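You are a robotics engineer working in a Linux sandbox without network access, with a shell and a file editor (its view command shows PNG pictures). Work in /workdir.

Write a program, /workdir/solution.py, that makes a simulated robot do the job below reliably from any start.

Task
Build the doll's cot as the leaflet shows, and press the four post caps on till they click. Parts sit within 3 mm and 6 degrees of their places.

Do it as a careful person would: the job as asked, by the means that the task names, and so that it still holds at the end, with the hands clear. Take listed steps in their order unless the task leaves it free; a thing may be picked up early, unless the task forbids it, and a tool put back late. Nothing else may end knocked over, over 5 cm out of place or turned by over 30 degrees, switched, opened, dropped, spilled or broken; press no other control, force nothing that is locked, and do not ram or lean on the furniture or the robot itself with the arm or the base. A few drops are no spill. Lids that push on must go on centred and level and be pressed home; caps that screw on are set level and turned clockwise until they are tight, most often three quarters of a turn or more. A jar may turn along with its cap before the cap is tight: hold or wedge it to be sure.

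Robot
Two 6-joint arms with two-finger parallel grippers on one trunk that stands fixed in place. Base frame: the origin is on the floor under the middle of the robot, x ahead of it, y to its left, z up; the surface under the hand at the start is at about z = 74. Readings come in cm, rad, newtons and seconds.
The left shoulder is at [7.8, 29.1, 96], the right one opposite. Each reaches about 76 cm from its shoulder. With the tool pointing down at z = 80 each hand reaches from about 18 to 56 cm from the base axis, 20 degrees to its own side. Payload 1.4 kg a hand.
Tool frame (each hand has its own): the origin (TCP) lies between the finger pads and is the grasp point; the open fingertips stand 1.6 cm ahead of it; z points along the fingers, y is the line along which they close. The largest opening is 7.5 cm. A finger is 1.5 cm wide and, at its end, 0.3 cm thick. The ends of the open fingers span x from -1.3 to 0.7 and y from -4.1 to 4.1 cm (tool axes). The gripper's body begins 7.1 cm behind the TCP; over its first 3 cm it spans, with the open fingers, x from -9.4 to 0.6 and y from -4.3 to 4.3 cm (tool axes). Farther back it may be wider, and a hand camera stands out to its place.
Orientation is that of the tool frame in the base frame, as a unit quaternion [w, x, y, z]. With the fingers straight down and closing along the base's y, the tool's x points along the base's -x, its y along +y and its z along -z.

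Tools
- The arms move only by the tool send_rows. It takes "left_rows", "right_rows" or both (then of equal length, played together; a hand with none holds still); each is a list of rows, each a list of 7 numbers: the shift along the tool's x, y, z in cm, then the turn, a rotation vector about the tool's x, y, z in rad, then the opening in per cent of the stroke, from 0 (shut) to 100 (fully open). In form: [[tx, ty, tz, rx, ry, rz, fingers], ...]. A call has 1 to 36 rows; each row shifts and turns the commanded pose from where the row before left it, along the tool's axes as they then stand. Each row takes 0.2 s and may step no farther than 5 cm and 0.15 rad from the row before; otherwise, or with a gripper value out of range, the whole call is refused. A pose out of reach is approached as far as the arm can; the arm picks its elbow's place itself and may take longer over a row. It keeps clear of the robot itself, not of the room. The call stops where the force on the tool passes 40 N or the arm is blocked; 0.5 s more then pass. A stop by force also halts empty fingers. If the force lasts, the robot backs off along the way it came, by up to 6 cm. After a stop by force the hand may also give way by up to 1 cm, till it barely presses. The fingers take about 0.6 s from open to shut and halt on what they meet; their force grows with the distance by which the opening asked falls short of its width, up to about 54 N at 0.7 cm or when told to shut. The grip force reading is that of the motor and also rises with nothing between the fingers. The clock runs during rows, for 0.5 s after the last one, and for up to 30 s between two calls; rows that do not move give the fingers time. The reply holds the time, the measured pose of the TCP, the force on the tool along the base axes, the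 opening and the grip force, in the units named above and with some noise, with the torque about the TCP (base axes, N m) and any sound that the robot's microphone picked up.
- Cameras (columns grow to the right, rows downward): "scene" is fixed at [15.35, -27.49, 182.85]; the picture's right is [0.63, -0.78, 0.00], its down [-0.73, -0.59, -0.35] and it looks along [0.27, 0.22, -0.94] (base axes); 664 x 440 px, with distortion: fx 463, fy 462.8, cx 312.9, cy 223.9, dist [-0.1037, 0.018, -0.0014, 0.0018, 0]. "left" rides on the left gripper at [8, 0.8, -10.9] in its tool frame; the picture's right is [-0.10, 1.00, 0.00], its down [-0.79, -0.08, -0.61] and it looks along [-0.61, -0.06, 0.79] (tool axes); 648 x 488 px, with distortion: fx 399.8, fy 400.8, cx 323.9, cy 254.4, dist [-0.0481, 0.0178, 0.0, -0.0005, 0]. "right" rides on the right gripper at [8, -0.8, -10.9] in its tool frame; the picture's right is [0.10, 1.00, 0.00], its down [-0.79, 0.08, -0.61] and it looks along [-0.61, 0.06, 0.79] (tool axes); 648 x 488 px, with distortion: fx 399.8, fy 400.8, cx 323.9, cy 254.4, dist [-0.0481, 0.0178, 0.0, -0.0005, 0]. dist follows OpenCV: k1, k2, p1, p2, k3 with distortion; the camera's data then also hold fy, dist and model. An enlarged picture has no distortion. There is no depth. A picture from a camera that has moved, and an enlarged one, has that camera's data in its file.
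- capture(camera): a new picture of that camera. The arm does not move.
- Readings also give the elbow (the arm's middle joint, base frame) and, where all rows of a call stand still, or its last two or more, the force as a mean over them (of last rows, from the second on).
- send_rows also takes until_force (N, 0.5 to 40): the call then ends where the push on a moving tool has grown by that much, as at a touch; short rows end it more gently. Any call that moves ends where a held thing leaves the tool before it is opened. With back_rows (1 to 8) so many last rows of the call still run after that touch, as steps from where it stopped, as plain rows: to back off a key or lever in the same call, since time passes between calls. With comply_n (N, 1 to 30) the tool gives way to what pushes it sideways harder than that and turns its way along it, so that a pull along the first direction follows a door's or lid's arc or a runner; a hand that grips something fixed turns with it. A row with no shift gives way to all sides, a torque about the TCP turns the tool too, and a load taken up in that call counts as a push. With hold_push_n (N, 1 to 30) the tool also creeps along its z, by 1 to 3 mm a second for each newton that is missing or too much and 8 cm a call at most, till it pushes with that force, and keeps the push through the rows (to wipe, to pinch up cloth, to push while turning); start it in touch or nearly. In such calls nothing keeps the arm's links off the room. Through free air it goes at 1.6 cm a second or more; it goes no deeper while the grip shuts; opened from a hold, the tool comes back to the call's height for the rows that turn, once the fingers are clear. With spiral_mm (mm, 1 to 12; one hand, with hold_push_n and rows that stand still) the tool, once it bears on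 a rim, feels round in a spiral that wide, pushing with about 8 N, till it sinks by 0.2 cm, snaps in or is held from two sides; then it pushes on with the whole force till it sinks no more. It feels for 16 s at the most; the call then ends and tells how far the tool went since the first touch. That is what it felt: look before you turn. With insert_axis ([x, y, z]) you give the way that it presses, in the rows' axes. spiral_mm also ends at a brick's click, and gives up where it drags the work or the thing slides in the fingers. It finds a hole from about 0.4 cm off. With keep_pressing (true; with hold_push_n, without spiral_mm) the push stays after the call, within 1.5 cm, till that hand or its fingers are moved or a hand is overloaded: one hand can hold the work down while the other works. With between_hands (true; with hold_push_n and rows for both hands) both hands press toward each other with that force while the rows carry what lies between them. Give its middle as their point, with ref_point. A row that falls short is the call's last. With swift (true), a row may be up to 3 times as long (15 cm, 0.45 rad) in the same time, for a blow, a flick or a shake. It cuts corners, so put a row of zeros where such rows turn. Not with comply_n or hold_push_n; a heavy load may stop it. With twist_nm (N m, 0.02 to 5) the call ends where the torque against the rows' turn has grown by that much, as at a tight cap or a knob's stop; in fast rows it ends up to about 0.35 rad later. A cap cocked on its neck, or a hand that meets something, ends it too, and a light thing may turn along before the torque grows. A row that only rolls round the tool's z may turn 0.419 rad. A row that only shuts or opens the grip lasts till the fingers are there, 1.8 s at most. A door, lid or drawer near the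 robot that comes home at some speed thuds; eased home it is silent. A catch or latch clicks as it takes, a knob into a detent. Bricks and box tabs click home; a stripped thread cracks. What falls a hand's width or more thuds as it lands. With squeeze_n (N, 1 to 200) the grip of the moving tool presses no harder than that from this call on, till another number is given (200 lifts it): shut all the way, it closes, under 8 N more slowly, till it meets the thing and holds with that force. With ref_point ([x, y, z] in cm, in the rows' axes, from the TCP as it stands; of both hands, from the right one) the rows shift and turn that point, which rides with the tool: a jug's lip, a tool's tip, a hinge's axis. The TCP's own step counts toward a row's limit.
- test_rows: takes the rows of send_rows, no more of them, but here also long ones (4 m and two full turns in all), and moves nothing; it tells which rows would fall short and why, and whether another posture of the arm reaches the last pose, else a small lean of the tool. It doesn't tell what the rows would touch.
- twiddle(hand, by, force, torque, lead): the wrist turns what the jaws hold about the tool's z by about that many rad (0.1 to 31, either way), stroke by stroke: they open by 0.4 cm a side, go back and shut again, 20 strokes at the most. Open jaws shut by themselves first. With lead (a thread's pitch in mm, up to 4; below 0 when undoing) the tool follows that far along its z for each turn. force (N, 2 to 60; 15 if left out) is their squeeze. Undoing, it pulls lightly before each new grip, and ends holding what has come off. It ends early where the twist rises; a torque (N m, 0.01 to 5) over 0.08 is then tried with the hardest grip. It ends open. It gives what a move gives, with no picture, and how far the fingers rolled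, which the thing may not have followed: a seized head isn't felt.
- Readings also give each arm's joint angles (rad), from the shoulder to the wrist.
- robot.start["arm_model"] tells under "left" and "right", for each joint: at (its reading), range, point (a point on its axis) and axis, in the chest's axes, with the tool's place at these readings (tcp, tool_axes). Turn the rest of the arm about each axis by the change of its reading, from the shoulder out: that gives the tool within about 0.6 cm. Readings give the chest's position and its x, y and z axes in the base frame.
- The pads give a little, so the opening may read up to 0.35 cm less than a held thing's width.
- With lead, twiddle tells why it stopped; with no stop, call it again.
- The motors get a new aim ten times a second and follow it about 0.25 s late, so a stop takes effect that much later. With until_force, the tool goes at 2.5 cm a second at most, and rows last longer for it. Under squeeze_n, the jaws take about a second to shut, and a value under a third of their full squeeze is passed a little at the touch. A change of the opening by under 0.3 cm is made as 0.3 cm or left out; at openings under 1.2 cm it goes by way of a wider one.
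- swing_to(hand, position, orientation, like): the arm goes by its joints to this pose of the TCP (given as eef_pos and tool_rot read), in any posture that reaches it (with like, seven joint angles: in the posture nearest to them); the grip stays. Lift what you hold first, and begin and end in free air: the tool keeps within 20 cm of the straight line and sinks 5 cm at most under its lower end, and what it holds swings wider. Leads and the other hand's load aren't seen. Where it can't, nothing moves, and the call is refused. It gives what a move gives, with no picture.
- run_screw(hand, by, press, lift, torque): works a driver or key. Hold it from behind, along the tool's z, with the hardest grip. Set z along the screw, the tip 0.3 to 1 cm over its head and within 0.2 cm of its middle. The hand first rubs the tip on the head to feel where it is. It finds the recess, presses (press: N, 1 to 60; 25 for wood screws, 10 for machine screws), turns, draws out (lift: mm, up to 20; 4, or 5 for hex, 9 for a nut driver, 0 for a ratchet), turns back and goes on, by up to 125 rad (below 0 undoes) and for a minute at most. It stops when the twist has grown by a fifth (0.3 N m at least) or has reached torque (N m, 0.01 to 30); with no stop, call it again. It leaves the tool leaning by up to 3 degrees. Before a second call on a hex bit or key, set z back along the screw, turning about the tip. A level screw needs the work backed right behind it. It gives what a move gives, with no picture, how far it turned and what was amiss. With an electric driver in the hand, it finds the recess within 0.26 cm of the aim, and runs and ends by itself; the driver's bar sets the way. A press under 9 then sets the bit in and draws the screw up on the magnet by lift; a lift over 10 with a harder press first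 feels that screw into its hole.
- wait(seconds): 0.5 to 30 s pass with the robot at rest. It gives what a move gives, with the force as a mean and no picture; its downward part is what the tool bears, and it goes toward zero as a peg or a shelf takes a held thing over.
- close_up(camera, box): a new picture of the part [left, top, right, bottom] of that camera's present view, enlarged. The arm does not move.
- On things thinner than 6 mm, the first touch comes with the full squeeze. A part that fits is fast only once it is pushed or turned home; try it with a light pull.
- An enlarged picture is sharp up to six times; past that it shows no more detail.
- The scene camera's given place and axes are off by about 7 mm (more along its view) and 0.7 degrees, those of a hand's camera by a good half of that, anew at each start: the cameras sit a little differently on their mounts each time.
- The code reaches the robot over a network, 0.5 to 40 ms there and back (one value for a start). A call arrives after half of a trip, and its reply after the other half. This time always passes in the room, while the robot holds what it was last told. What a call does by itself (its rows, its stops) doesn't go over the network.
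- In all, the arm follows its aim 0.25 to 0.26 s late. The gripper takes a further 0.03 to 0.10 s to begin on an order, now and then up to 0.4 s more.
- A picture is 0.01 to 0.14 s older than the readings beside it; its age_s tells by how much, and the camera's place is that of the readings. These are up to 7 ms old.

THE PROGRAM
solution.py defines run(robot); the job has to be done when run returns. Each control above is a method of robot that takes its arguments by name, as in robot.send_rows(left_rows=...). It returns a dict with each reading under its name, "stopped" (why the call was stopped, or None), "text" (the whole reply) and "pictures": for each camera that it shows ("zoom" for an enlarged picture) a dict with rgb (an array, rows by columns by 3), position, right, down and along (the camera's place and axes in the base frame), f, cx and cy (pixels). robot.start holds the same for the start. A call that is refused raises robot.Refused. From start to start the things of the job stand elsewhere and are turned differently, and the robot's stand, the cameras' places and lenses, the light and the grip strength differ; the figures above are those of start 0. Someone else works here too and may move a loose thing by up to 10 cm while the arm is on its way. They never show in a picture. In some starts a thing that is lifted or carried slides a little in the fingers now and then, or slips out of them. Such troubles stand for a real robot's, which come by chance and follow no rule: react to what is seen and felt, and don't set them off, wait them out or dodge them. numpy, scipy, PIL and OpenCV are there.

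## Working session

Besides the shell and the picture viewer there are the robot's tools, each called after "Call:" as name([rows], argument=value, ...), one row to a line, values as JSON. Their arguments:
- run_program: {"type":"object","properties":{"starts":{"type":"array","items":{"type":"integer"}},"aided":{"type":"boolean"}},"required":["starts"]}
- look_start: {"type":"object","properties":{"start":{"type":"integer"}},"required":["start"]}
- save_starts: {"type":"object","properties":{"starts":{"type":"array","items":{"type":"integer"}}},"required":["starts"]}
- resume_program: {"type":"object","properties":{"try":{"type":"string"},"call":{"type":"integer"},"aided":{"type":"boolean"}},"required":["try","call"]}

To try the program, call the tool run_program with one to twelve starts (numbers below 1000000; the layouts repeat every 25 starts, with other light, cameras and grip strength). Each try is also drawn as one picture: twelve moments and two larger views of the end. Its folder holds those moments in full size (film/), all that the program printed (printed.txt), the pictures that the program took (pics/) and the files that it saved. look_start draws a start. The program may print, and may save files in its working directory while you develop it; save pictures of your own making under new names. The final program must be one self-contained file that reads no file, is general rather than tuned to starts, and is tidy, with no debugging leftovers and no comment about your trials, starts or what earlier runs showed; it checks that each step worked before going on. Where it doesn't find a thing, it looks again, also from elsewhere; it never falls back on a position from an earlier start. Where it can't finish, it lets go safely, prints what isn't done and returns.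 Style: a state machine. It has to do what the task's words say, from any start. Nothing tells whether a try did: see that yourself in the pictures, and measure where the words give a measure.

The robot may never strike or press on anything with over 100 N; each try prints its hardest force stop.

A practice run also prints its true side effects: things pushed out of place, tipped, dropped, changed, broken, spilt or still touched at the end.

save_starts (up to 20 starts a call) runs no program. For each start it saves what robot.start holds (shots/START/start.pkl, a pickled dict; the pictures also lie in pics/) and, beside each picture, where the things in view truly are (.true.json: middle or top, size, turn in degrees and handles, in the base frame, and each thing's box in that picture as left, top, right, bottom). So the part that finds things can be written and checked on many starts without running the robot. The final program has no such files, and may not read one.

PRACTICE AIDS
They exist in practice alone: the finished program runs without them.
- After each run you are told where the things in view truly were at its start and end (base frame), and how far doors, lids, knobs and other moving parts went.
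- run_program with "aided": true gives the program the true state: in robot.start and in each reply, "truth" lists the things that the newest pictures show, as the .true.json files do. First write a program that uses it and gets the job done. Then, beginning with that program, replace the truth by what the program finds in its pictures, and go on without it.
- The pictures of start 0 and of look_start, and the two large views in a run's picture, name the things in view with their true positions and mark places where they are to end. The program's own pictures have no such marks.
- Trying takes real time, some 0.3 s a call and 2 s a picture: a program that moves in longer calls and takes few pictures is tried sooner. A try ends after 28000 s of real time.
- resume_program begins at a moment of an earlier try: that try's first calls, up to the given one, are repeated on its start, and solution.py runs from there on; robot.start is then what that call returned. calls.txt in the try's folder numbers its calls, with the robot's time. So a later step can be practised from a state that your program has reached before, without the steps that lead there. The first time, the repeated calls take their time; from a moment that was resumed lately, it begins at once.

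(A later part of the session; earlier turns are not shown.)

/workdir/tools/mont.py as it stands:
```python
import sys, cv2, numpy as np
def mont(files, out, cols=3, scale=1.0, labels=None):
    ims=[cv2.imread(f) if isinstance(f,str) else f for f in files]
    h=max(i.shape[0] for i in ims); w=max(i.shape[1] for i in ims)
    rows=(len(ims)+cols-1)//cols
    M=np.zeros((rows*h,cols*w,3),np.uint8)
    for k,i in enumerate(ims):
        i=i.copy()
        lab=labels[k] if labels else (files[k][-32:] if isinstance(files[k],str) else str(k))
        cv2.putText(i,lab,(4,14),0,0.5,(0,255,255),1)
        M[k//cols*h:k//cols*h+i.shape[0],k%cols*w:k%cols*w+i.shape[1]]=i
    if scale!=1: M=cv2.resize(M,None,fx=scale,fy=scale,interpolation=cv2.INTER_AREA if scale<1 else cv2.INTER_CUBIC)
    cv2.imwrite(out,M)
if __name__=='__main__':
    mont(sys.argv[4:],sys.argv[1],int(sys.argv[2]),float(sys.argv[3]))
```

```bash
cd /workdir && cat src/m_job.py
```

```text
# ---------------------------------------------------------------- the job

SURVEY = {"left": (-0.9, -0.6, -0.3, 0.0, 0.3), "right": (0.9, 0.55, 0.2, -0.1, -0.4, -0.7)}  # headings
CALIBRATION_VIEWS = 4
MOST_SETBACKS, MOST_SECONDS = 9, 4000  # for one part, and for the job
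FRAME_WEIGHT, DRAG_PUSH = 4.0, 2.5
PECKS = 0.05 * np.array([(0, 0), (0, 0), (2, 1), (-2, -1), (1, -2), (-1, 2), (4, 1), (-4, -1), (1, -4), (-1, 4)])


class Job:
    """The state machine: each state does one step and returns the next state."""

    def __init__(self, robot):
        self.link, self.calibration = Link(robot), Calibration()
        self.arms = {hand: Arm(self.link, self.calibration, hand) for hand in SIDE}
        self.sight = Sight(self.link, self.calibration)
        self.mover, self.planner = Mover(self.arms, self.sight), Planner(self.arms, self.sight)
        self.frame = self.sight.frame
        self.errand, self.searches, self.views, self.lost_at = None, 0, [], []
        self.askew, self.watched, self.surveyed = np.eye(4), False, False
        self.loose_caps, self.silent_caps = [], 0

    def step(self, state):
        try:
            return state()
        except (Trouble, np.linalg.LinAlgError) as trouble:
            print(f"Setback: {trouble}.")
            dbg("TROUBLE", trouble)
            self.planner.setbacks += 1
            return self.give_up if self.planner.setbacks > MOST_SETBACKS else self.recover

    @property
    def held(self):
        return next((thing for thing in self.sight.kit if isinstance(thing.parent, Arm)), None)

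    # ---- finding the kit

    def survey(self):
        """Each hand looks over its side of the table."""
        for arm in self.arms.values():
            arm.find_aim()
            self.mover.rest(arm)
        self.views = []
        for hand, arm in self.arms.items():
            own = []
            for i, heading in enumerate(SURVEY[hand]):
                heading += 0.1 * self.planner.setbacks * (-1) ** self.planner.setbacks
                self.mover.go(arm, fan_pose(hand, heading, *((26, 105, 0.3) if i % 2 else (20, 100, 0.0))))
                own.append(self.sight.look(arm))
            self.mover.rest(arm)
            self.sight.learn_mount(own)
            self.views += own
        if not self.sight.take_stock(self.views):
            raise Trouble("the frame is not in sight")
        return self.calibrate

    def calibrate(self):
        """Each hand looks at the frame from several sides, which tells how the hand truly lies."""
        for hand, arm in self.arms.items():
            height = OVERHEAD if self.sight.missing() else 12.0
            poses = self.mover.free_viewpoints(arm, apply(self.frame.pose, (0, 0, 6)), height)
            postures, taken = arm.solve(poses), [view.q for view in self.views if view.hand == hand]
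            for _ in range(CALIBRATION_VIEWS):
                novelty = np.linalg.norm((postures[:, None] - taken) * [1, 1, 1, 1, 1, 0.5], axis=2).min(1)
                self.mover.go(arm, poses[novelty.argmax()])
                taken.append(arm.q)
                self.views.append(self.sight.look(arm))
                self.sight.sight_frame(self.views[-1], wide=True)
            self.mover.rest(arm)
        self.sight.take_stock(self.views)
        self.views, self.surveyed, self.planner.setbacks = [], True, 0
        return self.choose

    def search(self):
        """Looks where a thing got lost and over the table, each time from other places, till nothing is missing."""
        self.searches += 1
        middle = np.array([45, -12, TABLE]) if self.frame.place is None else self.frame.pose[:3, 3]
        spots = [middle + (x, y, 0)
                 for x, y in ((0, 0), (14, 0), (-14, 0), (8, 22), (-10, 22), (12, -24), (-12, -24), (0, -42))]
        for spot in 2 * self.lost_at + spots:
            arm = self.arms["left" if spot[1] > (-1) ** self.searches * 12 else "right"]
            self.mover.rest(self.mover.other(arm))
            poses = self.mover.free_viewpoints(arm, spot)
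            self.mover.visit(arm, poses, self.planner.dice.random(len(poses)))
            view = self.sight.look(arm)
            if self.sight.sight_frame(view, wide=True) or self.frame.place is not None:
                for thing in self.sight.missing():
                    self.sight.find(thing, [view])
            if not self.sight.missing():
                break
        return self.choose

    # ---- choosing and fetching

    def choose(self):
        if self.loose_caps:
            return self.press_cap
        if not self.planner.open_steps():
            return self.finish
        if self.link.readings["t"] > MOST_SECONDS or self.frame.place is None and self.searches >= 3:
            return self.give_up
        if self.frame.place is None or self.sight.missing() and self.searches < 2:
            return self.search
        self.errand, self.askew, self.watched = self.planner.next_errand(self.held), np.eye(4), False
        if self.errand is None:
            self.planner.reconsider()
            self.searches = min(self.searches, 1)
            raise Trouble("there is no way to go on")
        return self.onward() if self.held else self.approach

    def onward(self):
        return self.hand_over if self.errand.sequel else self.carry if self.errand.slot else self.set_down

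    def sighted(self, view, thing, wide=True):
        """Looks for a thing in a view, and at the frame if that is in it too."""
        was = thing.root.place
        if thing.root is self.frame:
            return self.sight.sight_frame(view, wide=True)
        self.sight.sight_frame(view, wide=self.planner.setbacks > 0)
        fit = self.sight.sight_loose(view, thing.root, wide)
        if not fit:
            thing.root.place = was
        return fit

    def seek(self, arm, thing, near):
        """Looks for a thing from above, from up to three places; and once more at it if it turns up elsewhere."""
        for _ in range(2):
            was, others = thing.pose, [other for other in self.planner.standing() if other.root is not thing.root]
            views = self.mover.lookouts(arm, apply(was, (0, 0, min(thing.kind.height / 2, 6))), near, others)
            if not any(self.sighted(view, thing) for view in views):
                self.lose(thing.root)
            if not differs(was, thing.pose, 2.5, 0.4):
                return
            near = thing.pose @ inv(was) @ near

    def approach(self):
        """Goes to the thing and looks at it on the way and from close by."""
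        errand = self.errand
        arm, thing, was = errand.arm, errand.thing, (errand.thing.pose, self.frame.pose)

        def moved_meanwhile():
            return differs(was[0], thing.pose, 1.5, 0.2) or differs(was[1], self.frame.pose, 1.0, 0.1)

        self.mover.rest(self.mover.other(arm))
        self.mover.rise(arm)
        arm.set_opening(errand.width + 2 * errand.spare)
        self.seek(arm, thing, thing.pose @ errand.grasp)
        if not moved_meanwhile():
            self.mover.go(arm, lifted(thing.pose @ errand.grasp, errand.lift))
            if (not self.sighted(self.sight.look(arm), thing, wide=False)
                    and in_view(arm.hand, arm.pose, apply(thing.pose, (0, 0, thing.kind.height / 2)))):
                self.seek(arm, thing, arm.pose)
        dbg("change", to_vec(inv(was[0]) @ thing.pose))
        return self.choose if moved_meanwhile() else self.drag if isinstance(errand, Drag) else self.grip

    def descend(self, goal):
        """Comes straight down to just above a pose; sideways errors are put right before the fingertips can drag."""
        arm, lift = self.errand.arm, self.errand.lift
        if differs(arm.pose, lifted(goal, lift), 2.0, 0.2):
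            self.mover.go(arm, lifted(goal, lift))
        arm.glide(lifted(goal, lift - 1.0))
        arm.settle(lifted(goal, lift - 1.0), within=0.25, tries=2)
        arm.glide(lifted(goal, 0.7), speed=0.9)
        dbg("descent", arm.miss(lifted(goal, 0.7), (0, 0, 0), 6))
        if differs(arm.pose, lifted(goal, 0.4), 1.4, 0.15):
            raise Trouble(f"the hand is held up over the {self.errand.thing.kind.name}")
        arm.settle(lifted(goal, 0.6), within=0.35, tries=2)

    def shut(self, errand, goal, spread):
        """Shuts the fingers on the thing, and from then on knows it as held."""
        arm, thing = errand.arm, errand.thing
        arm.settle(goal, within=0.12, tries=3)
        arm.settle(goal, within=0.25, tries=3)
        dbg("grasp miss", arm.miss(goal, (0, 0, 0), 6))
        if differs(arm.pose, goal, 0.42, 0.1):
            raise Trouble(f"the hand is held up at the {thing.kind.name}")
        arm.set_opening(errand.width + 0.3)
        arm.set_opening(0)
        dbg("opening", arm.opening, errand.width)
        if not -0.45 < arm.opening - errand.width < 0.3:
            raise Trouble(f"the fingers missed the {thing.kind.name}")
        thing.place, thing.parent = from_vec(to_vec(inv(arm.pose) @ goal) * [1, 0, 1, 0, 1, 0]) @ inv(errand.grasp), arm
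        self.calibration.put_held(thing.place, spread)
        self.planner.filled = {slot: part for slot, part in self.planner.filled.items() if part is not thing}

    def grip(self):
        errand = self.errand
        arm, goal = errand.arm, errand.thing.pose @ errand.grasp
        self.descend(goal)
        self.shut(errand, goal, IN_HAND)
        if errand.thing is self.frame:
            arm.effort = np.array([0, 0, FRAME_WEIGHT]), apply(self.frame.place, (0, 0, 5))
        arm.glide(lifted(arm.pose, errand.lift), free=False)
        self.draw_out(arm, 0.3)
        return self.onward()

    def draw_out(self, arm, gap):
        """Lifts a hand till it and its load are clear of what they were in."""
        for _ in range(5):
            if gaps(arm.pose, self.mover.balls(arm), self.sight.known(but=self.mover.load(arm)))[0] < gap:
                arm.glide(lifted(arm.pose, 2.5), free=False)

    def drag(self):
        """Hooks the shut fingers over the far edge of a flat part and draws it along."""
        errand = self.errand
        arm, part, start = errand.arm, errand.thing, errand.thing.pose @ errand.grasp
        self.descend(start)
        arm.effort = np.array([0, 0, -DRAG_PUSH]), FINGERTIPS.mean(0)
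        arm.glide(start, free=False)
        touched = arm.pose
        dbg("touch", arm.miss(start, (0, 0, 1.6), 6), arm.reading("ft_force"))
        arm.glide(errand.target @ errand.grasp, speed=0.8, free=False)
        dbg("drawn", arm.miss(errand.target @ errand.grasp, (0, 0, 1.6), 6), arm.reading("ft_force"))
        part.place = moved(part.place, (arm.pose - touched)[:3, 3] * [1, 1, 0])
        arm.relax()
        arm.glide(raised(arm.pose, errand.lift), free=False)
        self.seek(arm, part, arm.pose)
        dbg("dragged", to_vec(inv(errand.target) @ part.pose))
        return self.choose

    def let_go(self, arm, thing, place, parent=None):
        arm.relax()
        arm.set_opening(arm.opening + 2 * RELEASE + 0.1)
        thing.place, thing.parent = place, parent

    def set_down(self):
        """Lays a part, or stands the frame, on the table."""
        errand = self.errand
        arm, thing = errand.arm, errand.thing
        above = lifted(errand.target @ inv(thing.place), errand.lift)
        if thing is self.frame:
            arm.glide(above, speed=1.0, free=False)
        else:
            self.mover.travel(arm, above)
            self.sight.sight_held(self.sight.look(arm), thing)
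        arm.glide(lifted(errand.target @ inv(thing.place), 0.5), speed=1.0, free=False)
        arm.effort = NO_FORCE
        arm.glide(raised(errand.target, -0.15) @ inv(thing.place), free=False)
        self.let_go(arm, thing, flat(*thing.pose[:2, 3], TABLE, yaw_of(thing.pose)))
        if thing is self.frame:
            self.calibration.put_frame(thing.place, FRAME_MOVED / 4)
        arm.glide(lifted(arm.pose, errand.lift))
        self.seek(arm, thing, arm.pose)
        dbg("set down", to_vec(inv(errand.target) @ thing.pose))
        return self.choose

    def hand_over(self):
        """The other hand takes the board over in the air."""
        giver, board, sequel = self.errand.arm, self.errand.thing, self.errand.sequel
        taker = sequel.arm
        self.mover.rest(taker)
        self.mover.travel(giver, self.errand.target @ inv(board.place))
        taker.set_opening(4.0)
        goal = board.pose @ sequel.grasp
        self.mover.go(taker, goal @ shift(z=-BACK_OFF))
        try:
            taker.glide(goal, speed=1.0)
            self.shut(sequel, goal, SLID * 0.6)
            self.errand = sequel
        finally:
            spare = self.mover.other(board.parent)
            spare.set_opening(4.0)
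            spare.glide(spare.pose @ shift(z=-BACK_OFF))
        self.mover.rest(giver)
        return self.carry

    # ---- setting a part in

    def aim_at(self, height):
        """The tool's pose that has the held part so high above its place."""
        return raised(self.frame.pose @ self.errand.target @ self.askew, height) @ inv(self.errand.thing.place)

    def height(self, point=(0, 0, 0)):
        """How high a point of the held part's foot is above its place."""
        return apply(inv(self.frame.pose @ self.errand.target) @ self.errand.thing.pose, point)[..., 2]

    def carry(self):
        """Looks at the frame, and brings the part over its slot."""
        arm, part, was = self.errand.arm, self.errand.thing, self.frame.pose
        self.mover.rest(self.mover.other(arm))
        self.seek(arm, self.frame, self.aim_at(0))
        if differs(was, self.frame.pose, 1.0, 0.1):
            return self.choose
        if part.kind not in BOARDS:
            self.sight.sight_held(self.sight.look(arm), part)
        if part.kind in DIPS:
            self.cock(0, 0)
        self.watched = part.kind in BOARDS
        # A board that has slid in the fingers shows only to the other hand, so it first stops higher up if it can.
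        heights = (3.2, 2.4, 1.5) if self.watched and self.planner.setbacks % 2 == 0 else (1.5,)
        *higher, low = (self.aim_at(self.errand.slot.entries[0] + height) for height in heights)
        self.mover.go(arm, *(T for T in higher if room(arm.solve(T)) > 2 * LEAST_ROOM), low)
        if self.watched:
            self.mover.watch(part, self.aim_at(0))
        self.sight_both()
        if differs(was, self.frame.pose, 1.0, 0.1):
            return self.choose
        return self.dip if part.kind in DIPS else self.enter

    def cock(self, x, y):
        way = DIPS[self.errand.thing.kind]
        self.askew = way.cocked(self.errand.grasp, x, way.inset + y, way.roll)

    def sight_both(self):
        """Looks at the frame and the held part; with the other hand too for a board, which its own sees edgewise."""
        arm, part = self.errand.arm, self.errand.thing
        views = [self.sight.look(eye) for eye in [self.mover.other(arm)] * self.watched + [arm]]
        frame_seen = any([self.sight.sight_frame(view, wide=view is views[0]) for view in views])
        part_seen = any(self.sight.sight_held(view, part)
                        for view in (views[:1] if part.kind in BOARDS else views[::-1]))
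        if not (frame_seen and part_seen):
            if self.watched:
                raise Trouble(f"the {(part if frame_seen else self.frame).kind.name} is out of sight")
            self.watched = True
            self.mover.watch(part, self.aim_at(0))
            self.sight_both()

    def foot(self):
        """The point of the tool that is steered, and how much a turn counts."""
        part = self.errand.thing
        return part.place[:3, 3], max(6.0, part.kind.half.max())

    def align(self, height):
        """Brings the held part to rest so high above its place, by sight."""
        arm = self.errand.arm
        for _ in range(3):
            for stop in np.arange(height, self.height() - self.askew[2, 3] - 0.3, 0.5)[::-1]:
                arm.creep(self.aim_at(stop), *self.foot())
            arm.settle(self.aim_at(height), *self.foot(), 0.07)
            self.sight_both()
            dbg("miss", arm.miss(self.aim_at(height), *self.foot()))
            if norm(arm.miss(self.aim_at(height), *self.foot())[:2]) < 0.1:
                break

    def touch_down(self, entry):
        self.align(entry + 0.5)
        for stop in (0.3, 0.1, -0.15):
            self.errand.arm.creep(self.aim_at(entry + stop), *self.foot())

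    def back_out(self, entry):
        arm = self.errand.arm
        arm.relax()
        arm.glide(raised(arm.pose, entry + 1.2 + self.askew[2, 3] - self.height()), free=False)
        self.calibration.doubt(self.calibration.FRAME, FRAME_NUDGED)
        self.sight_both()

    def enter(self):
        """Lowers the part onto its opening; where it does not sink in, lifts it and tries close by."""
        arm, part, entry = self.errand.arm, self.errand.thing, self.errand.slot.entries[0]
        self.link.heard = ""
        for x, y in PECKS * (1 + self.planner.setbacks % 2):
            self.askew = shift(x, y)
            self.touch_down(entry)
            arm.glide(raised(arm.pose, -0.5), free=False)
            arm.press((0, 0, -4), self.foot()[0])
            dbg("  press", self.height() - entry)
            if self.height() < entry - (0.8 if part.kind is RAIL else 0.45):
                return self.seat
            self.back_out(entry)
        raise Trouble(f"the {part.kind.name} does not go in")

    def dip(self):
        """Dips one end of a slat or board into its guide, then sways the other end down into the guide opposite."""
        arm, part, (top, entry) = self.errand.arm, self.errand.thing, self.errand.slot.entries
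        way = DIPS[part.kind]
        corners = way.corners(self.errand.grasp)
        if part.kind in BOARDS:
            self.align(top + 0.6)
        for x, y in PECKS:
            self.cock(x, y)
            self.touch_down(entry)
            arm.press((0, 0, -2.5), apply(part.place, corners[0]))
            dbg("  press", self.height(corners) - entry)
            if self.height(corners[0]) < entry - 0.38:
                path = []
                for depth, *sway in way.sway:
                    self.askew = way.cocked(self.errand.grasp, x, *sway)
                    path.append(self.aim_at(entry + depth))
                arm.follow(arm.solve(np.array(path)), still=1, free=False)
                arm.press((0, 0, -2), apply(part.place, corners[1]))
                dbg("  swayed", self.height(corners) - entry)
            arm.relax()
            self.calibration.doubt(self.calibration.FRAME, FRAME_NUDGED)
            self.sight_both()
            depths = self.height(corners) - entry
            dbg("  corners", depths)
            if depths.max() < -0.3:
                return self.seat
            if part.kind in BOARDS and abs(depths).min() < 0.3:
                self.learn_touch(corners[abs(depths).argmin()])
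            self.back_out(entry)
        raise Trouble(f"the {part.kind.name} does not go in")

    def learn_touch(self, corner):
        """A corner of the board rests on a post, which tells its height better than a picture does."""
        calibration, arm = self.calibration, self.errand.arm

        def gap_at(x):
            return apply(calibration.tool(arm.hand, arm.q, x) @ calibration.held(x), corner)[2] - TABLE - POST_TOP

        calibration.learn_touch(gap_at, 0.05)
        self.errand.thing.place, self.frame.place = calibration.held(), calibration.frame()

    def seat(self):
        """Pushes the part home, a cap till it clicks, and lets go."""
        errand = self.errand
        arm, part = errand.arm, errand.thing
        self.askew = np.eye(4)
        arm.glide(self.aim_at(0), speed=0.8, free=False)
        dbg("  down", self.height())
        for _ in range(0 if self.height() > 1.3 else 6 if part.kind is CAP else 3):
            arm.press((0, 0, -4.5), self.foot()[0])
            dbg("  home", self.height(), arm.reading("ft_force"), self.link.heard)
            if self.clicked() if part.kind is CAP else self.height() < 0.1:
                break
        if self.height() > (1.3 if part.kind is CAP else 0.4):
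            self.back_out(errand.slot.entries[-1])
            raise Trouble(f"the {part.kind.name} sticks")
        self.let_go(arm, part, errand.target, self.frame)
        self.planner.filled[errand.slot] = part
        if part.kind is CAP and not self.clicked():
            self.loose_caps.append(errand)
        arm.glide(raised(arm.pose, 3.0))
        return self.go_on if part.kind is CAP and self.clicked() else self.check

    def go_on(self):
        self.planner.setbacks = 0
        return self.choose

    def clicked(self):
        return "snap" in self.link.heard or "click" in self.link.heard

    def press_cap(self):
        """Presses on a cap that has not clicked yet, with the tips of the shut fingers."""
        self.errand = errand = self.loose_caps[0]
        arm, top = errand.arm, apply(errand.thing.pose, (0, 0, CAP.height))
        goal = errand.thing.pose @ errand.grasp
        tips = apply(goal, FINGERTIPS)
        goal = moved(goal, top - np.r_[tips.mean(0)[:2], tips[:, 2].min()])
        self.mover.rest(self.mover.other(arm))
        self.mover.travel(arm, raised(goal, errand.lift))
        arm.set_opening(0)
        self.descend(goal)
        arm.settle(raised(goal, 0.1), FINGERTIPS.mean(0))
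        self.link.heard = ""
        for _ in range(7):
            if not self.clicked():
                arm.press((0, 0, -4.5), FINGERTIPS.mean(0))
                dbg("  tip", arm.miss(goal, FINGERTIPS.mean(0), 6), arm.reading("ft_force"))
        arm.relax()
        arm.glide(raised(arm.pose, errand.lift))
        self.silent_caps += not self.clicked()
        self.loose_caps.remove(errand)
        return self.choose

    def looks_at(self, part):
        """Views of a part in the frame: from where a hand is, then from above."""
        arm = self.errand.arm
        yield self.sight.look(self.mover.other(arm) if self.watched else arm)
        self.mover.rest(self.mover.other(arm))
        yield from self.mover.lookouts(arm, apply(part.pose, (0, 0, part.kind.height / 2)), arm.pose)

    def check(self):
        """Looks whether the part sits in its place. If the views show it askew or absent, the slot is open again."""
        errand, part = self.errand, self.errand.thing
        self.calibration.doubt(self.calibration.FRAME, FRAME_NUDGED)
        askew, empty = [], 0
        for view in self.looks_at(part):
            if self.sight.sight_frame(view):
                fit, other = (self.sight.fit_placed(view, part, free) for free in (False, True))
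                dbg("placed", fit.count, round(fit.share, 2), fit.x, truth_error(self.sight, part), round(fit.colour, 2), "other", other.hits, fit.hits, other.x)
                proud = (other.good(25, 0.6, 0.0) and other.hits > 1.25 * fit.hits
                         and (other.pose - part.pose)[2, 3] > 0.2)
                if proud or fit.good(25, 0.6, 0.0) and fit.x[2] > 0.3:
                    askew.append(other.pose)
                elif fit.good(25, 0.55, 0.0):
                    break
                empty += fit.count >= 25 and max(fit.colour, other.colour) < 0.25
            if len(askew) == 2 or empty == 3:
                del self.planner.filled[errand.slot]
                self.loose_caps = [loose for loose in self.loose_caps if loose is not errand]
                if len(askew) < 2:
                    self.lose(part)
                part.place = inv(self.frame.pose) @ askew[-1]
                raise Trouble(f"the {part.kind.name} sits askew")
        return self.go_on

    # ---- setbacks and the end

    def forget(self, thing):
        self.lost_at = [np.r_[thing.pose[:2, 3], TABLE]]
        thing.place, thing.parent, self.searches = None, None, 0

    def lose(self, thing):
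        self.forget(thing)
        raise Trouble(f"the {thing.kind.name} is gone")

    def recover(self):
        """Takes stock of what the hands still hold, and draws them back."""
        for arm in self.arms.values():
            if self.errand and (arm is self.errand.arm or self.watched):
                arm.failures.append(arm.q)
            thing = next(iter(self.mover.load(arm)), None)
            if thing and arm.opening < GRASPS[thing.kind].widths[0] - 0.35:
                dbg("LOST", thing.kind.name, thing.pose[:3, 3])
                self.forget(thing)
                thing = None
            if thing is self.frame:
                self.errand.target = flat(*thing.pose[:2, 3], TABLE, yaw_of(thing.pose))
                return self.set_down
            arm.relax()
            if not thing and arm.grip == 0:
                arm.set_opening(arm.opening + 1.2)
            self.draw_out(arm, 1.0)
        return self.choose if self.surveyed else self.survey

    def park(self):
        for arm in self.arms.values():
            self.mover.rest(arm)

    def finish(self):
        self.park()
        print(f"Not done: {self.silent_caps} of the caps did not click." if self.silent_caps else "The cot is built.")

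    def lay_down(self):
        self.errand = self.held and self.planner.relay(self.held)
        if self.errand:
            self.set_down()

    def give_up(self):
        """Lays down what is held, draws the hands back and says what is left to do."""
        for action in (self.lay_down, self.park):
            try:
                action()
            except Trouble as trouble:
                print(f"Setback: {trouble}.")
        left = [f"{len(self.planner.open_slots(step))} {' or '.join(kind.name for kind in step[0].kinds)}"
                for step in self.planner.open_steps()]
        if self.loose_caps or self.silent_caps:
            left.append(f"the click of {len(self.loose_caps) + self.silent_caps} post cap")
        print("Not done:", ", ".join(left or ["drawing the hands back"]))


def run(robot):
    job = Job(robot)
    state = job.survey
    while state:
        state = job.step(state)
```

```bash
cd /workdir && cat src/l_moves.py src/h_route.py src/f_arm.py
```

```text
# ---------------------------------------------------------------- getting about

OVERHEAD = 18.0  # the hands travel this high over the table, clear of the cot wherever it stands
DISTANCES = (21, 26, 32, 39, 48, 60)  # of a camera from what it looks at
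SIGHTLINES = [[(0, -0.2, 1)], [(0, -0.45, 1), (-0.45, -0.3, 1), (0.45, -0.3, 1)]]  # in its axes, the better ones first


class NoWay(Trouble):
    """There is no free way to a pose."""


class Mover:
    """Takes the hands through the room, clear of the things and of each other."""

    def __init__(self, arms, sight):
        self.arms, self.sight = arms, sight

    def other(self, arm):
        return next(other for other in self.arms.values() if other is not arm)

    def load(self, arm):
        return [thing for thing in self.sight.kit if arm in (thing.parent, thing.root.parent)]

    def balls(self, arm):
        """The hand and what it holds."""
        return np.vstack([hand_balls(arm.hand, arm.opening)]
                         + [skin_balls(thing.kind, inv(arm.pose) @ thing.pose) for thing in self.load(arm)])

    def obstacles(self, arm):
        return self.sight.known(but=self.load(arm)) + self.other(arm).limbs() + BODY

    def go(self, arm, *goals):
        """Takes a hand to the first of some poses to which there is a way, and tells which."""
        for k, goal in enumerate(goals):
            way = route(arm, goal, self.balls(arm), self.obstacles(arm))
            if way is not None:
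                arm.swing(way)
                return k
        raise NoWay(f"the {arm.hand} arm finds no free way")

    def visit(self, arm, poses, costs):
        """Takes a hand to about the cheapest of some poses, and tells which."""
        best = np.argsort(costs)[:6]
        self.rise(arm)
        return best[self.go(arm, *poses[best])]

    def rise(self, arm):
        """Takes a hand up from among the things."""
        poses, balls = np.array([arm.pose, *escapes(arm.hand, arm.pose)]), self.balls(arm)
        efforts = np.linalg.norm((poses - arm.pose) * [25, 25, 25, 1], axis=(1, 2))
        scores = np.minimum(height_over_table(poses, balls), OVERHEAD) - 0.15 * efforts
        usable = (room(arm.solve(poses)) > 1.5) & (gaps(poses, balls, self.obstacles(arm)) > 1.5)
        if usable.any() and scores[usable].max() > scores[0] + 1:
            with contextlib.suppress(NoWay):
                self.go(arm, poses[usable][scores[usable].argmax()])

    def travel(self, arm, goal):
        self.rise(arm)
        self.go(arm, goal)

    def rest(self, arm):
        if differs(arm.pose, rest_pose(arm.hand), 4.0, 0.3):
            self.travel(arm, rest_pose(arm.hand))

    def free_viewpoints(self, arm, target, height=OVERHEAD):
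        """Poses from which a hand can look at a point; if it can, with its lowest part so high over the table."""
        balls, found = self.balls(arm), np.zeros((0, 4, 4))
        for sightlines in SIGHTLINES:
            poses = viewpoints(arm, target, DISTANCES, sightlines)
            if self.sight.leaflet.place is None:
                poses = poses[(poses[:, 2, 3] > 102) | (poses[:, 0, 3] < 42)]
            poses = poses[gaps(poses, balls, self.obstacles(arm)) > 2.6]
            joints = chain(arm.hand, arm.solve(poses))[0]
            forearms = [moved(np.tile(np.eye(4), (len(poses), 1, 1)), at)
                        for at in (joints[:, 2:4].mean(1), joints[:, 3])]
            apart = clearance(forearms, np.array([(0, 0, 0, 5.0)]), self.other(arm).limbs()).reshape(2, -1).min(0)
            found = np.vstack([found, poses[apart > 1]])
            if len(found) > 5:
                break
        if not len(found):
            raise Trouble(f"the {arm.hand} hand finds no place to look from")
        heights = height_over_table(found, balls)
        return found[heights >= min(height, np.sort(heights)[-6:][0])]

    def openness(self, arm, poses, target, things):
        """How far the camera's line of sight to a point keeps from some things, and that line."""
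        lines = (poses @ MOUNT[arm.hand])[:, :3, 3] - target
        shares = np.linspace(0.1, 0.95, 14) ** 1.3
        along = np.array([shift(*target + share * line) for line in lines for share in shares])
        return clearance(along, np.zeros((1, 4)), things, 3.0).reshape(len(poses), -1).min(1), lines

    def lookouts(self, arm, target, near, things=()):
        """Views of a point past some things from up to three different poses, the handiest for a later pose first."""
        poses = self.free_viewpoints(arm, target)
        postures, (clear, lines) = arm.solve(poses), self.openness(arm, poses, target, things)
        costs = np.linalg.norm(postures - arm.solve(near), axis=1) + 0.02 * np.linalg.norm(lines, axis=1) - 0.3 * clear
        costs += 6 * np.maximum(1.6 - self.openness(arm, poses, target, BODY)[0], 0)
        for _ in range(3):
            best = self.visit(arm, poses, costs)
            yield self.sight.look(arm)
            costs += 3 * np.maximum(1 - np.linalg.norm(postures - postures[best], axis=1) / 0.8, 0)

    def watch(self, part, goal):
        """Takes the free hand to where it sees a held part, a board from its face, clear of the holder's way."""
        holder, arm = part.parent, self.other(part.parent)
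        arm.set_opening(FULL_OPENING)
        poses, balls = self.free_viewpoints(arm, part.pose[:3, 3], 3.0), self.balls(arm)
        around = self.sight.known(but=[part] + self.sight.group(self.sight.frame))
        clear, lines = self.openness(arm, poses, part.pose[:3, 3], holder.limbs() + around)
        costs = 0.012 * np.linalg.norm(lines, axis=1) - 0.2 * clear
        costs -= (part.kind in BOARDS) * abs(unit(lines) @ part.pose[:3, 0])
        for limbs, apart in zip(zip(holder.limbs(), holder.limbs(holder.solve(goal))), (3.0, 7.0)):
            costs += 0.2 * (apart - clearance(poses, balls, limbs, apart))
        self.visit(arm, poses, costs + 0.2 * arm.shyness(arm.solve(poses)))


# ---------------------------------------------------------------- ways through the room

LEAST_ROOM = 0.35  # how near a planned pose may come to the arm's limits


def azimuth(hand, point):
    return math.atan2(point[1] - shoulder(hand)[1], point[0] - shoulder(hand)[0])


def fan_pose(hand, heading, radius=24.0, height=100.0, pitch=0.0):
    """A pose high over the near part of the table, facing away from the shoulder."""
    return tool_pose((*shoulder(hand)[:2] + radius * np.array([math.cos(heading), math.sin(heading)]), height),
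                     heading, pitch)


def rest_pose(hand):
    return fan_pose(hand, -0.45 * SIDE[hand])


def gaps(poses, balls, things, enough=4.0):
    return np.minimum(clearance(poses, balls, things, enough), height_over_table(poses, balls))


def viewpoints(arm, target, distances, sightlines):
    """Poses in reach from which the hand's camera looks down at a point, along one of some lines past its fingers."""
    poses = []
    for swerve, pitch in itertools.product(np.linspace(-1.5, 1.5, 11), np.arange(-0.6, 0.9, 0.2)):
        T = tool_pose((0, 0, 0), azimuth(arm.hand, target) + swerve, pitch)
        poses += [moved(T, target - apply(T @ MOUNT[arm.hand], distance * unit(line))) for distance in distances
                  for line in sightlines]
    poses = np.array(poses)
    return poses[room(arm.solve(poses)) > 1.5]


def in_view(hand, T, point):
    """Whether the camera has a point in its picture, on the near side of the fingers, with the tool at this pose."""
    x, y, z = apply(inv(T @ MOUNT[hand]), point)
    return abs(x) < 0.6 * z and -0.5 * z < y < 0.1 * z


def escapes(hand, T):
    """Poses where a way may begin or end: above and behind a pose, and ahead of it if it is at the robot's edge."""
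    inward, back = -unit((T[:3, 3] - shoulder(hand)) * [1, 1, 0]), unit(T[:3, 0] * [1, 1, 0] - T[:3, 2] * [1, 1, 0])
    ways, poses = [0 * back, 4 * inward, 10 * inward, 18 * inward, 5 * back, 12 * back], []
    if T[0, 3] < 32 and T[2, 3] < TABLE + 12:
        ways += [np.array([ahead, 0, 0]) for ahead in (5, 11)]
    for height, way in itertools.product((0, 2.5, 5, 9, 14, 19), ways):
        away = moved(T, way + [0, 0, height])
        poses += [away, nudged(away, np.r_[0, 0, 0, 0.35 * np.cross((0, 0, 1), inward)])]
    return poses[2:]


def route(arm, goal, balls, things):
    """Postures up to a goal between which moves by the joints keep the balls clear of the things; or None."""
    hand = arm.hand
    fan = [fan_pose(hand, SIDE[hand] * heading, *rest) for heading in (-0.5, -0.1, 0.3, 0.7, 1.0)
           for rest in ((22, 101, 0.0), (30, 107, 0.45))]
    poses = np.array([arm.pose, goal, *escapes(hand, arm.pose), *escapes(hand, goal), *fan])
    q, free = arm.solve(poses), gaps(poses, balls, things)
    marks = np.array([(0, 0, 0, 1), (-9, 0, -9, 1), (9, 0, -11, 1), (0, 12, 0, 1)])
    marks = (marks @ poses.transpose(0, 2, 1))[..., :3]
    apart = np.linalg.norm(marks[:, None] - marks, axis=-1).max(-1)

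    @functools.cache
    def passable(a, b, margin):
        """The margin is waived near the ends, as far as they are close to something themselves."""
        stops = arm.pose_at(np.linspace(q[a], q[b], 2 + int(apart[a, b] / min(margin, 1.5))))
        funnels = [free[end] - 0.2 + 0.15 * np.linalg.norm(stops[:, :3, 3] - poses[end, :3, 3], axis=1)
                   for end in (0, 1)]
        return (gaps(stops, balls, things, margin) >= np.minimum(np.minimum(*funnels), margin)).all()

    for margin in (2.5, 1.3, 0.6):
        usable = (room(q) > LEAST_ROOM) & (free >= np.minimum(margin, free[:2].min() - 0.1))
        usable[:2] = True
        cost = (apart + 4.0) * np.outer(usable, usable)
        for _ in range(250):
            before, path = csgraph.dijkstra(cost, indices=0, return_predecessors=True)[1], [1]
            if before[1] < 0:
                break
            while path[0]:
                path.insert(0, before[path[0]])
            blocked = next((leg for leg in zip(path, path[1:]) if not passable(*leg, margin)), None)
            if blocked is None:
                return q[path[1:]]
            cost[blocked] = 0
            cost[:, blocked] += 2.0 * (cost[:, blocked] > 0)
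    return None


# ---------------------------------------------------------------- moving an arm

STIFFNESS = np.array([6500.0, 7100.0, 7400.0, 1500.0, 1500.0, 1200.0])  # N cm for each rad that a joint trails
FRICTION = np.radians([0.25, 0.6, 0.5, 0.35, 0.4, 0.4])  # how far a moving joint trails, as a first guess
RELUCTANCE = np.array([12.0, 3.0, 3.0, 0.5, 0.5, 0.3])  # small corrections are left to the wrist, which has less play
BLOCKED = 0.06  # a joint that trails by this much more than its friction is held back
NO_FORCE = np.zeros(3), np.zeros(3)


class Trouble(Exception):
    """A step did not work as it should."""


class Link:
    """The robot, its newest readings and the sounds that it has picked up."""

    def __init__(self, robot):
        self.robot, self.readings, self.heard = robot, robot.start, ""

    def call(self, control, **arguments):
        try:
            self.readings = getattr(self.robot, control)(**arguments)
        except self.robot.Refused as refusal:
            raise Trouble(f"{control} was refused: {refusal}") from None
        self.heard += str(self.readings.get("heard") or "")
        return self.readings


def eased(length):
    """Shares of a way, one for each row, that start and end gently and never step by more than 1 / length."""
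    rows = max(math.ceil(length * math.pi / 2), math.ceil(3 * math.sqrt(length)), 1)
    return (1 - np.cos(np.arange(1, rows + 1) * math.pi / rows)) / 2


class Arm:
    """One soft arm. `q` and `aim` are joint angles as read and as commanded; poses are true ones.

    `effort` is a force, and the point of the tool where it acts, that the arm keeps up while it moves.
    """

    def __init__(self, link, calibration, hand):
        self.link, self.calibration, self.hand = link, calibration, hand
        self.aim, self.friction, self.grip, self.effort = self.q, FRICTION.copy(), 100.0, NO_FORCE
        self.failures = []
        self.ways = np.zeros(6)  # how each joint last moved, as long as it is still pulled that way

    def reading(self, name):
        return self.link.readings[f"{self.hand}_{name}"]

    @property
    def q(self):
        w, x, y, z = self.reading("tool_rot")
        return inverse(self.hand, pose(Rotation.from_quat([x, y, z, w]).as_matrix(), self.reading("eef_pos")))

    @property
    def pose(self):
        return self.pose_at(self.q)

    @property
    def opening(self):
        return self.reading("opening")

    def limbs(self, q=None):
        """The hand and the forearm, now or in a posture, as things to keep clear of."""
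        q = self.q if q is None else q
        elbow, wrist = chain(self.hand, q)[0][2:4]
        along = unit(wrist - elbow)
        side = unit(np.cross((0, 0, 1), along))
        return [Thing(HAND, self.pose_at(q)),
                Thing(FOREARM_TUBE, pose(np.c_[side, np.cross(along, side), along], elbow))]

    def shyness(self, q):
        """Costs for postures near those in which a step went wrong."""
        return sum(5 * np.exp(-((q - posture) ** 2).sum(-1) / 0.08) for posture in self.failures)

    def pose_at(self, q):
        return self.calibration.tool(self.hand, q)

    def solve(self, T):
        return self.calibration.solve(self.hand, T)

    def strain(self, q, force, point):
        """How far the aim has to lie beyond the joints for a point of the tool to exert a force."""
        return jacobian(self.hand, q, apply(forward(self.hand, q), point))[:3].T @ force / STIFFNESS

    @property
    def lead(self):
        return self.aim - self.q - self.strain(self.q, *self.effort)

    def send(self, aims, still=0):
        """Commands these joint angles in turn, then stands still for some rows."""
        rows, last = [], forward(self.hand, self.aim)
        for T in forward(self.hand, np.clip(np.reshape(aims, (-1, 6)), JOINT_LOW, JOINT_HIGH)):
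            step = to_vec(inv(last) @ T)
            count = max(1, math.ceil(max(norm(step[:3]) / 4.5, norm(step[3:]) / 0.14)))
            stops = [between(last, T, i / count) for i in range(count + 1)]
            rows += [[*map(float, to_vec(inv(a) @ b)), self.grip] for a, b in zip(stops, stops[1:])]
            last = T
        rows += [[0.0] * 6 + [self.grip]] * still
        was = self.q
        for first in range(0, len(rows), 36):
            reply = self.link.call("send_rows", **{f"{self.hand}_rows": rows[first:first + 36]})
            if reply["stopped"] or "out of reach" in reply["text"]:
                self.find_aim()
                raise Trouble(f"the {self.hand} arm {reply['stopped'] or 'fell short'}")
        aim, went = inverse(self.hand, last), self.q - was
        self.ways = np.where(abs(aim - self.aim) < 1e-4, self.ways,
                             np.sign(went) * (abs(went) > 6e-4) * (went * (aim - self.q) > 0))
        self.aim = aim

    def find_aim(self):
        """After a stop the commanded pose is unknown: commands the pose where the tool is."""
        self.aim, self.ways = self.q, np.zeros(6)
        self.link.call("swing_to", hand=self.hand, position=self.reading("eef_pos"),
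                       orientation=self.reading("tool_rot"), like=self.reading("joint angles"))

    def follow(self, path, still=0, free=True):
        """Runs through these joint angles; each joint is led by as much as its friction makes it trail."""
        aims, lead, last, run = [], np.clip(self.lead, -self.friction, self.friction), self.q, np.zeros(6)
        for q in path:
            run = np.where((q - last) * run >= 0, run, 0) + q - last
            lead = np.where(abs(run) > 0.001, np.sign(run) * self.friction, lead)
            aims.append(q + lead + self.strain(q, *self.effort))
            last = q
        self.send(aims, still)
        if free and self.effort is NO_FORCE:
            trailed = np.clip(self.lead * np.sign(run), 0, 0.02)
            self.friction += 0.35 * (trailed - self.friction) * (abs(run) > 0.008)

    def swing(self, postures, speed=3.0):
        """Goes by the joints through these postures, at most `speed` cm a row."""
        path, last = [], self.q
        for q in postures:
            step = to_vec(inv(forward(self.hand, last)) @ forward(self.hand, q))
            length = max(norm(step[:3]), 28 * norm(step[3:]), 28 * abs(q - last).max()) / speed
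            path += [last + share * (q - last) for share in eased(length)]
            last = q
        self.follow(path, still=1)

    def glide(self, goal, speed=1.5, still=1, free=True):
        """Takes the tool along a straight line."""
        start = self.pose
        step = to_vec(inv(start) @ goal)
        shares = eased(max(norm(step[:3]), 20 * norm(step[3:])) / speed)
        self.follow(self.solve(np.array([between(start, goal, share) for share in shares])), still, free)

    def miss(self, goal, point, lever):
        """How far a point of the tool is from its place at the goal, and the turn that is left times a lever."""
        now = self.pose
        return np.r_[apply(goal, point) - apply(now, point), lever * rotvec(goal @ inv(now))]

    def creep(self, goal, point, lever):
        """One small step to a pose. A joint that turns back first has its friction to cross."""
        J = jacobian(self.hand, self.q, apply(self.pose, point)) * np.repeat([1, lever], 3)[:, None]
        step = np.linalg.solve(J.T @ J + np.diag(RELUCTANCE ** 2), J.T @ self.miss(goal, point, lever))
        way = np.sign(step) * (abs(step) * np.linalg.norm(J, axis=0) > 0.02)
        slack = np.maximum(self.friction - self.lead * way, 0) * (way != self.ways)
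        self.send([self.aim + abs(way) * step + 0.8 * way * slack], still=1)

    def settle(self, goal, point=(0, 0, 0), lever=6.0, within=0.1, tries=4):
        """Creeps till the tool is at a pose, or till something holds it back."""
        for _ in range(tries):
            if norm(self.miss(goal, point, lever)) < within or (abs(self.lead) - self.friction).max() > BLOCKED:
                break
            self.creep(goal, point, lever)

    def press(self, force, point, rows=3):
        """Adds a force, exerted at a point of the tool, to what the arm does now."""
        extra = self.strain(self.q, force, point)
        self.send([self.aim + extra * (i + 1) / rows for i in range(rows)], still=2)

    def relax(self):
        """Takes the push off what the tool touches, so that it stays put when it comes free."""
        self.effort = NO_FORCE
        self.send([(self.aim + self.q) / 2, self.q], still=1)

    def set_opening(self, opening):
        self.grip = float(np.clip(100 * opening / FULL_OPENING, 0, 100))
        self.send([], still=2)
```

```bash
cd /workdir; grep -n "TROUBLE" runs/033_start408/log.txt | cut -c1-260
```

```text
31:[58 p21 68s] TROUBLE the right arm stopped in row 7 (right hand): the arm was blocked (forearm on something outside); the commanded pose is now the measured one
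660:[982 p197 114s] TROUBLE the left arm fell short
734:[1085 p214 119s] TROUBLE the left arm fell short
745:[1095 p216 120s] TROUBLE the left arm fell short
756:[1111 p218 122s] TROUBLE the hand is held up over the post cap
795:[1165 p226 127s] TROUBLE the left arm fell short
802:[1176 p227 128s] TROUBLE the right arm fell short
809:[1184 p228 128s] TROUBLE the right arm fell short
816:[1192 p229 129s] TROUBLE the right arm fell short
827:[1204 p231 131s] TROUBLE the hand is held up over the post cap
```

```bash
cd /workdir && cat tools/dbg.py; cat exp/all.py; cat tools/pt.sh
```

```text
import cv2, numpy as np, pickle, json, sys, glob
sys.path.insert(0,'/workdir/tools')
from mont import mont
np.set_printoptions(precision=3,suppress=True,linewidth=170)
def load(*names):
    ns={}
    if not names: names=[f.split('/')[-1][:-3] for f in sorted(glob.glob('/workdir/src/*.py'))]
    [exec(compile(open(f'/workdir/src/{n}.py').read(),f'/workdir/src/{n}.py','exec'),ns) for n in names]
    return ns
def loadpic(path):
    d=json.load(open(path.replace('.png','.json'))); d['rgb']=cv2.imread(path)[:,:,::-1]; return d
def draw(ns,pic,scene,outlines=(),k=2,wire=True):
    im=cv2.resize(pic.rgb[:,:,::-1].astype(np.uint8),None,fx=k,fy=k,interpolation=cv2.INTER_CUBIC)
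    P=lambda p:(int(round((p[0]+0.5)*k-0.5)),int(round((p[1]+0.5)*k-0.5)))
    if wire:
      for body,T in scene:
        if not len(body.samples): continue
        pts=ns['apply'](T,body.samples[:,:3]); px=pic.project(pts); ok=pic.inside(px)&(pts[:,2]>1)
        n=body.samples[:,6:].reshape(-1,2,3)@T[:3,:3].T; fc=np.einsum('nij,nj->ni',n,pts)<0
        ok&=(fc[:,0]!=fc[:,1])|((n[:,0]*n[:,1]).sum(1)<0.8)
        d,_=ns['cast'](scene,ns['unit'](pts[ok])); vis=d>np.linalg.norm(pts[ok],axis=1)-0.1
        for p in px[ok][vis]: cv2.circle(im,P(p),1,(255,255,0),-1)
    for o in outlines:
        m=np.full(len(o.points),9.); m[o.found]=abs(o.misses(scene[o.index][1]))[o.found]
        px=pic.project(ns['apply'](scene[o.index][1],o.points))
        for p,e in zip(px,m): cv2.circle(im,P(p),1,(0,255,0) if e<1 else (0,0,255),-1)
    return im
import io
def loadjob(ns,path):
    u=pickle.Unpickler(open(path,'rb')); u.persistent_load=lambda k: None if k in("ROBOT","NONE") else ns['SLOTS'][k] if isinstance(k,int) else ns[k]
    return u.load()
def truth_of(s):
    th={}
    for c in ['scene','left','right']:
        for t in json.load(open(f'/workdir/shots/{s%25}/pics/000_{c}.true.json'))['things']: th[(t['name'],tuple(t['centre']))]=t
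    return list(th.values())
def runpic(run,n):
    fs=sorted(glob.glob(f'/workdir/runs/{run}/pics/*.png')); return fs[n]
def views_of(ns,d,cal):
    fs=[f for f in sorted(glob.glob(d+'/pics/*.png'),key=lambda f:int(f.split('/')[-1].split('_')[0])) if not f.split('/')[-1].startswith('000')]
    V=pickle.load(open(d+'/views.pk','rb'))
    def get(n):
        v=[v for v in V if v['pic']==n][0]
        w=ns['View'](cal,v['hand'],v['q'],v['opening'],ns['Picture'](loadpic(fs[n-1]),v['grey'])); w.truth=v['truth']; w.number=n; return w
    return get
def restore(ns,d,n,state=None):
    """job as it was just before picture n was used; the view"""
    V=pickle.load(open(d+'/views.pk','rb')); v=[v for v in V if v['pic']==n][0]
    fs=sorted(f for f in glob.glob(d+'/state_[0-9]*.pk') if int(f.split('/')[-1].split('_')[1])<v['call'])
    import os; fs.sort(key=os.path.getmtime)
    job,_,_=loadjob(ns,state or fs[-1]); job.calibration.x=v['x'].copy()
    if 'P' in v: job.calibration.P=v['P'].copy(); job.calibration.gripped=v['gripped']; job.link.readings=v['readings']
    else:
        T=ns['forward'](v['hand'],v['q']); x,y,z,w=ns['Rotation'].from_matrix(T[:3,:3]).as_quat()
        job.link.readings=dict(job.link.readings); job.link.readings.update({v['hand']+'_eef_pos':T[:3,3],v['hand']+'_tool_rot':[w,x,y,z]})
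    job.sight.frame.place=job.calibration.frame()
    for t in job.sight.kit:
        if isinstance(t.parent,ns['Arm']): t.place=job.calibration.held()
    return job,views_of(ns,d,job.calibration)(n)
def spyfits(ns):
    fits=[]; init=ns['Fit'].__init__
    def f(self,*a,**k):
        init(self,*a,**k); fits.append(self); print('   fit',self.count,self.hits,round(self.share,2),round(self.colour,2),round(self.support,2),self.x.round(2))
    ns['Fit'].__init__=f; return fits
END = lambda job: print("filled", len(job.planner.filled), CALLS, PICS, round(time.process_time()-T0))
cd /workdir
A=($@); [ $# = 0 ] && A=($(seq 0 23))
E=(); O=(); for i in ${!A[@]}; do [ $((i%2)) = 0 ] && E+=(${A[$i]}) || O+=(${A[$i]}); done
(OMP_NUM_THREADS=1 python3 tools/${T:-plantest}.py ${E[@]} > /tmp/pa.txt 2>&1 & OMP_NUM_THREADS=1 python3 tools/${T:-plantest}.py ${O[@]} > /tmp/pb.txt 2>&1; wait); cat /tmp/pa.txt /tmp/pb.txt | sort -s -n
```

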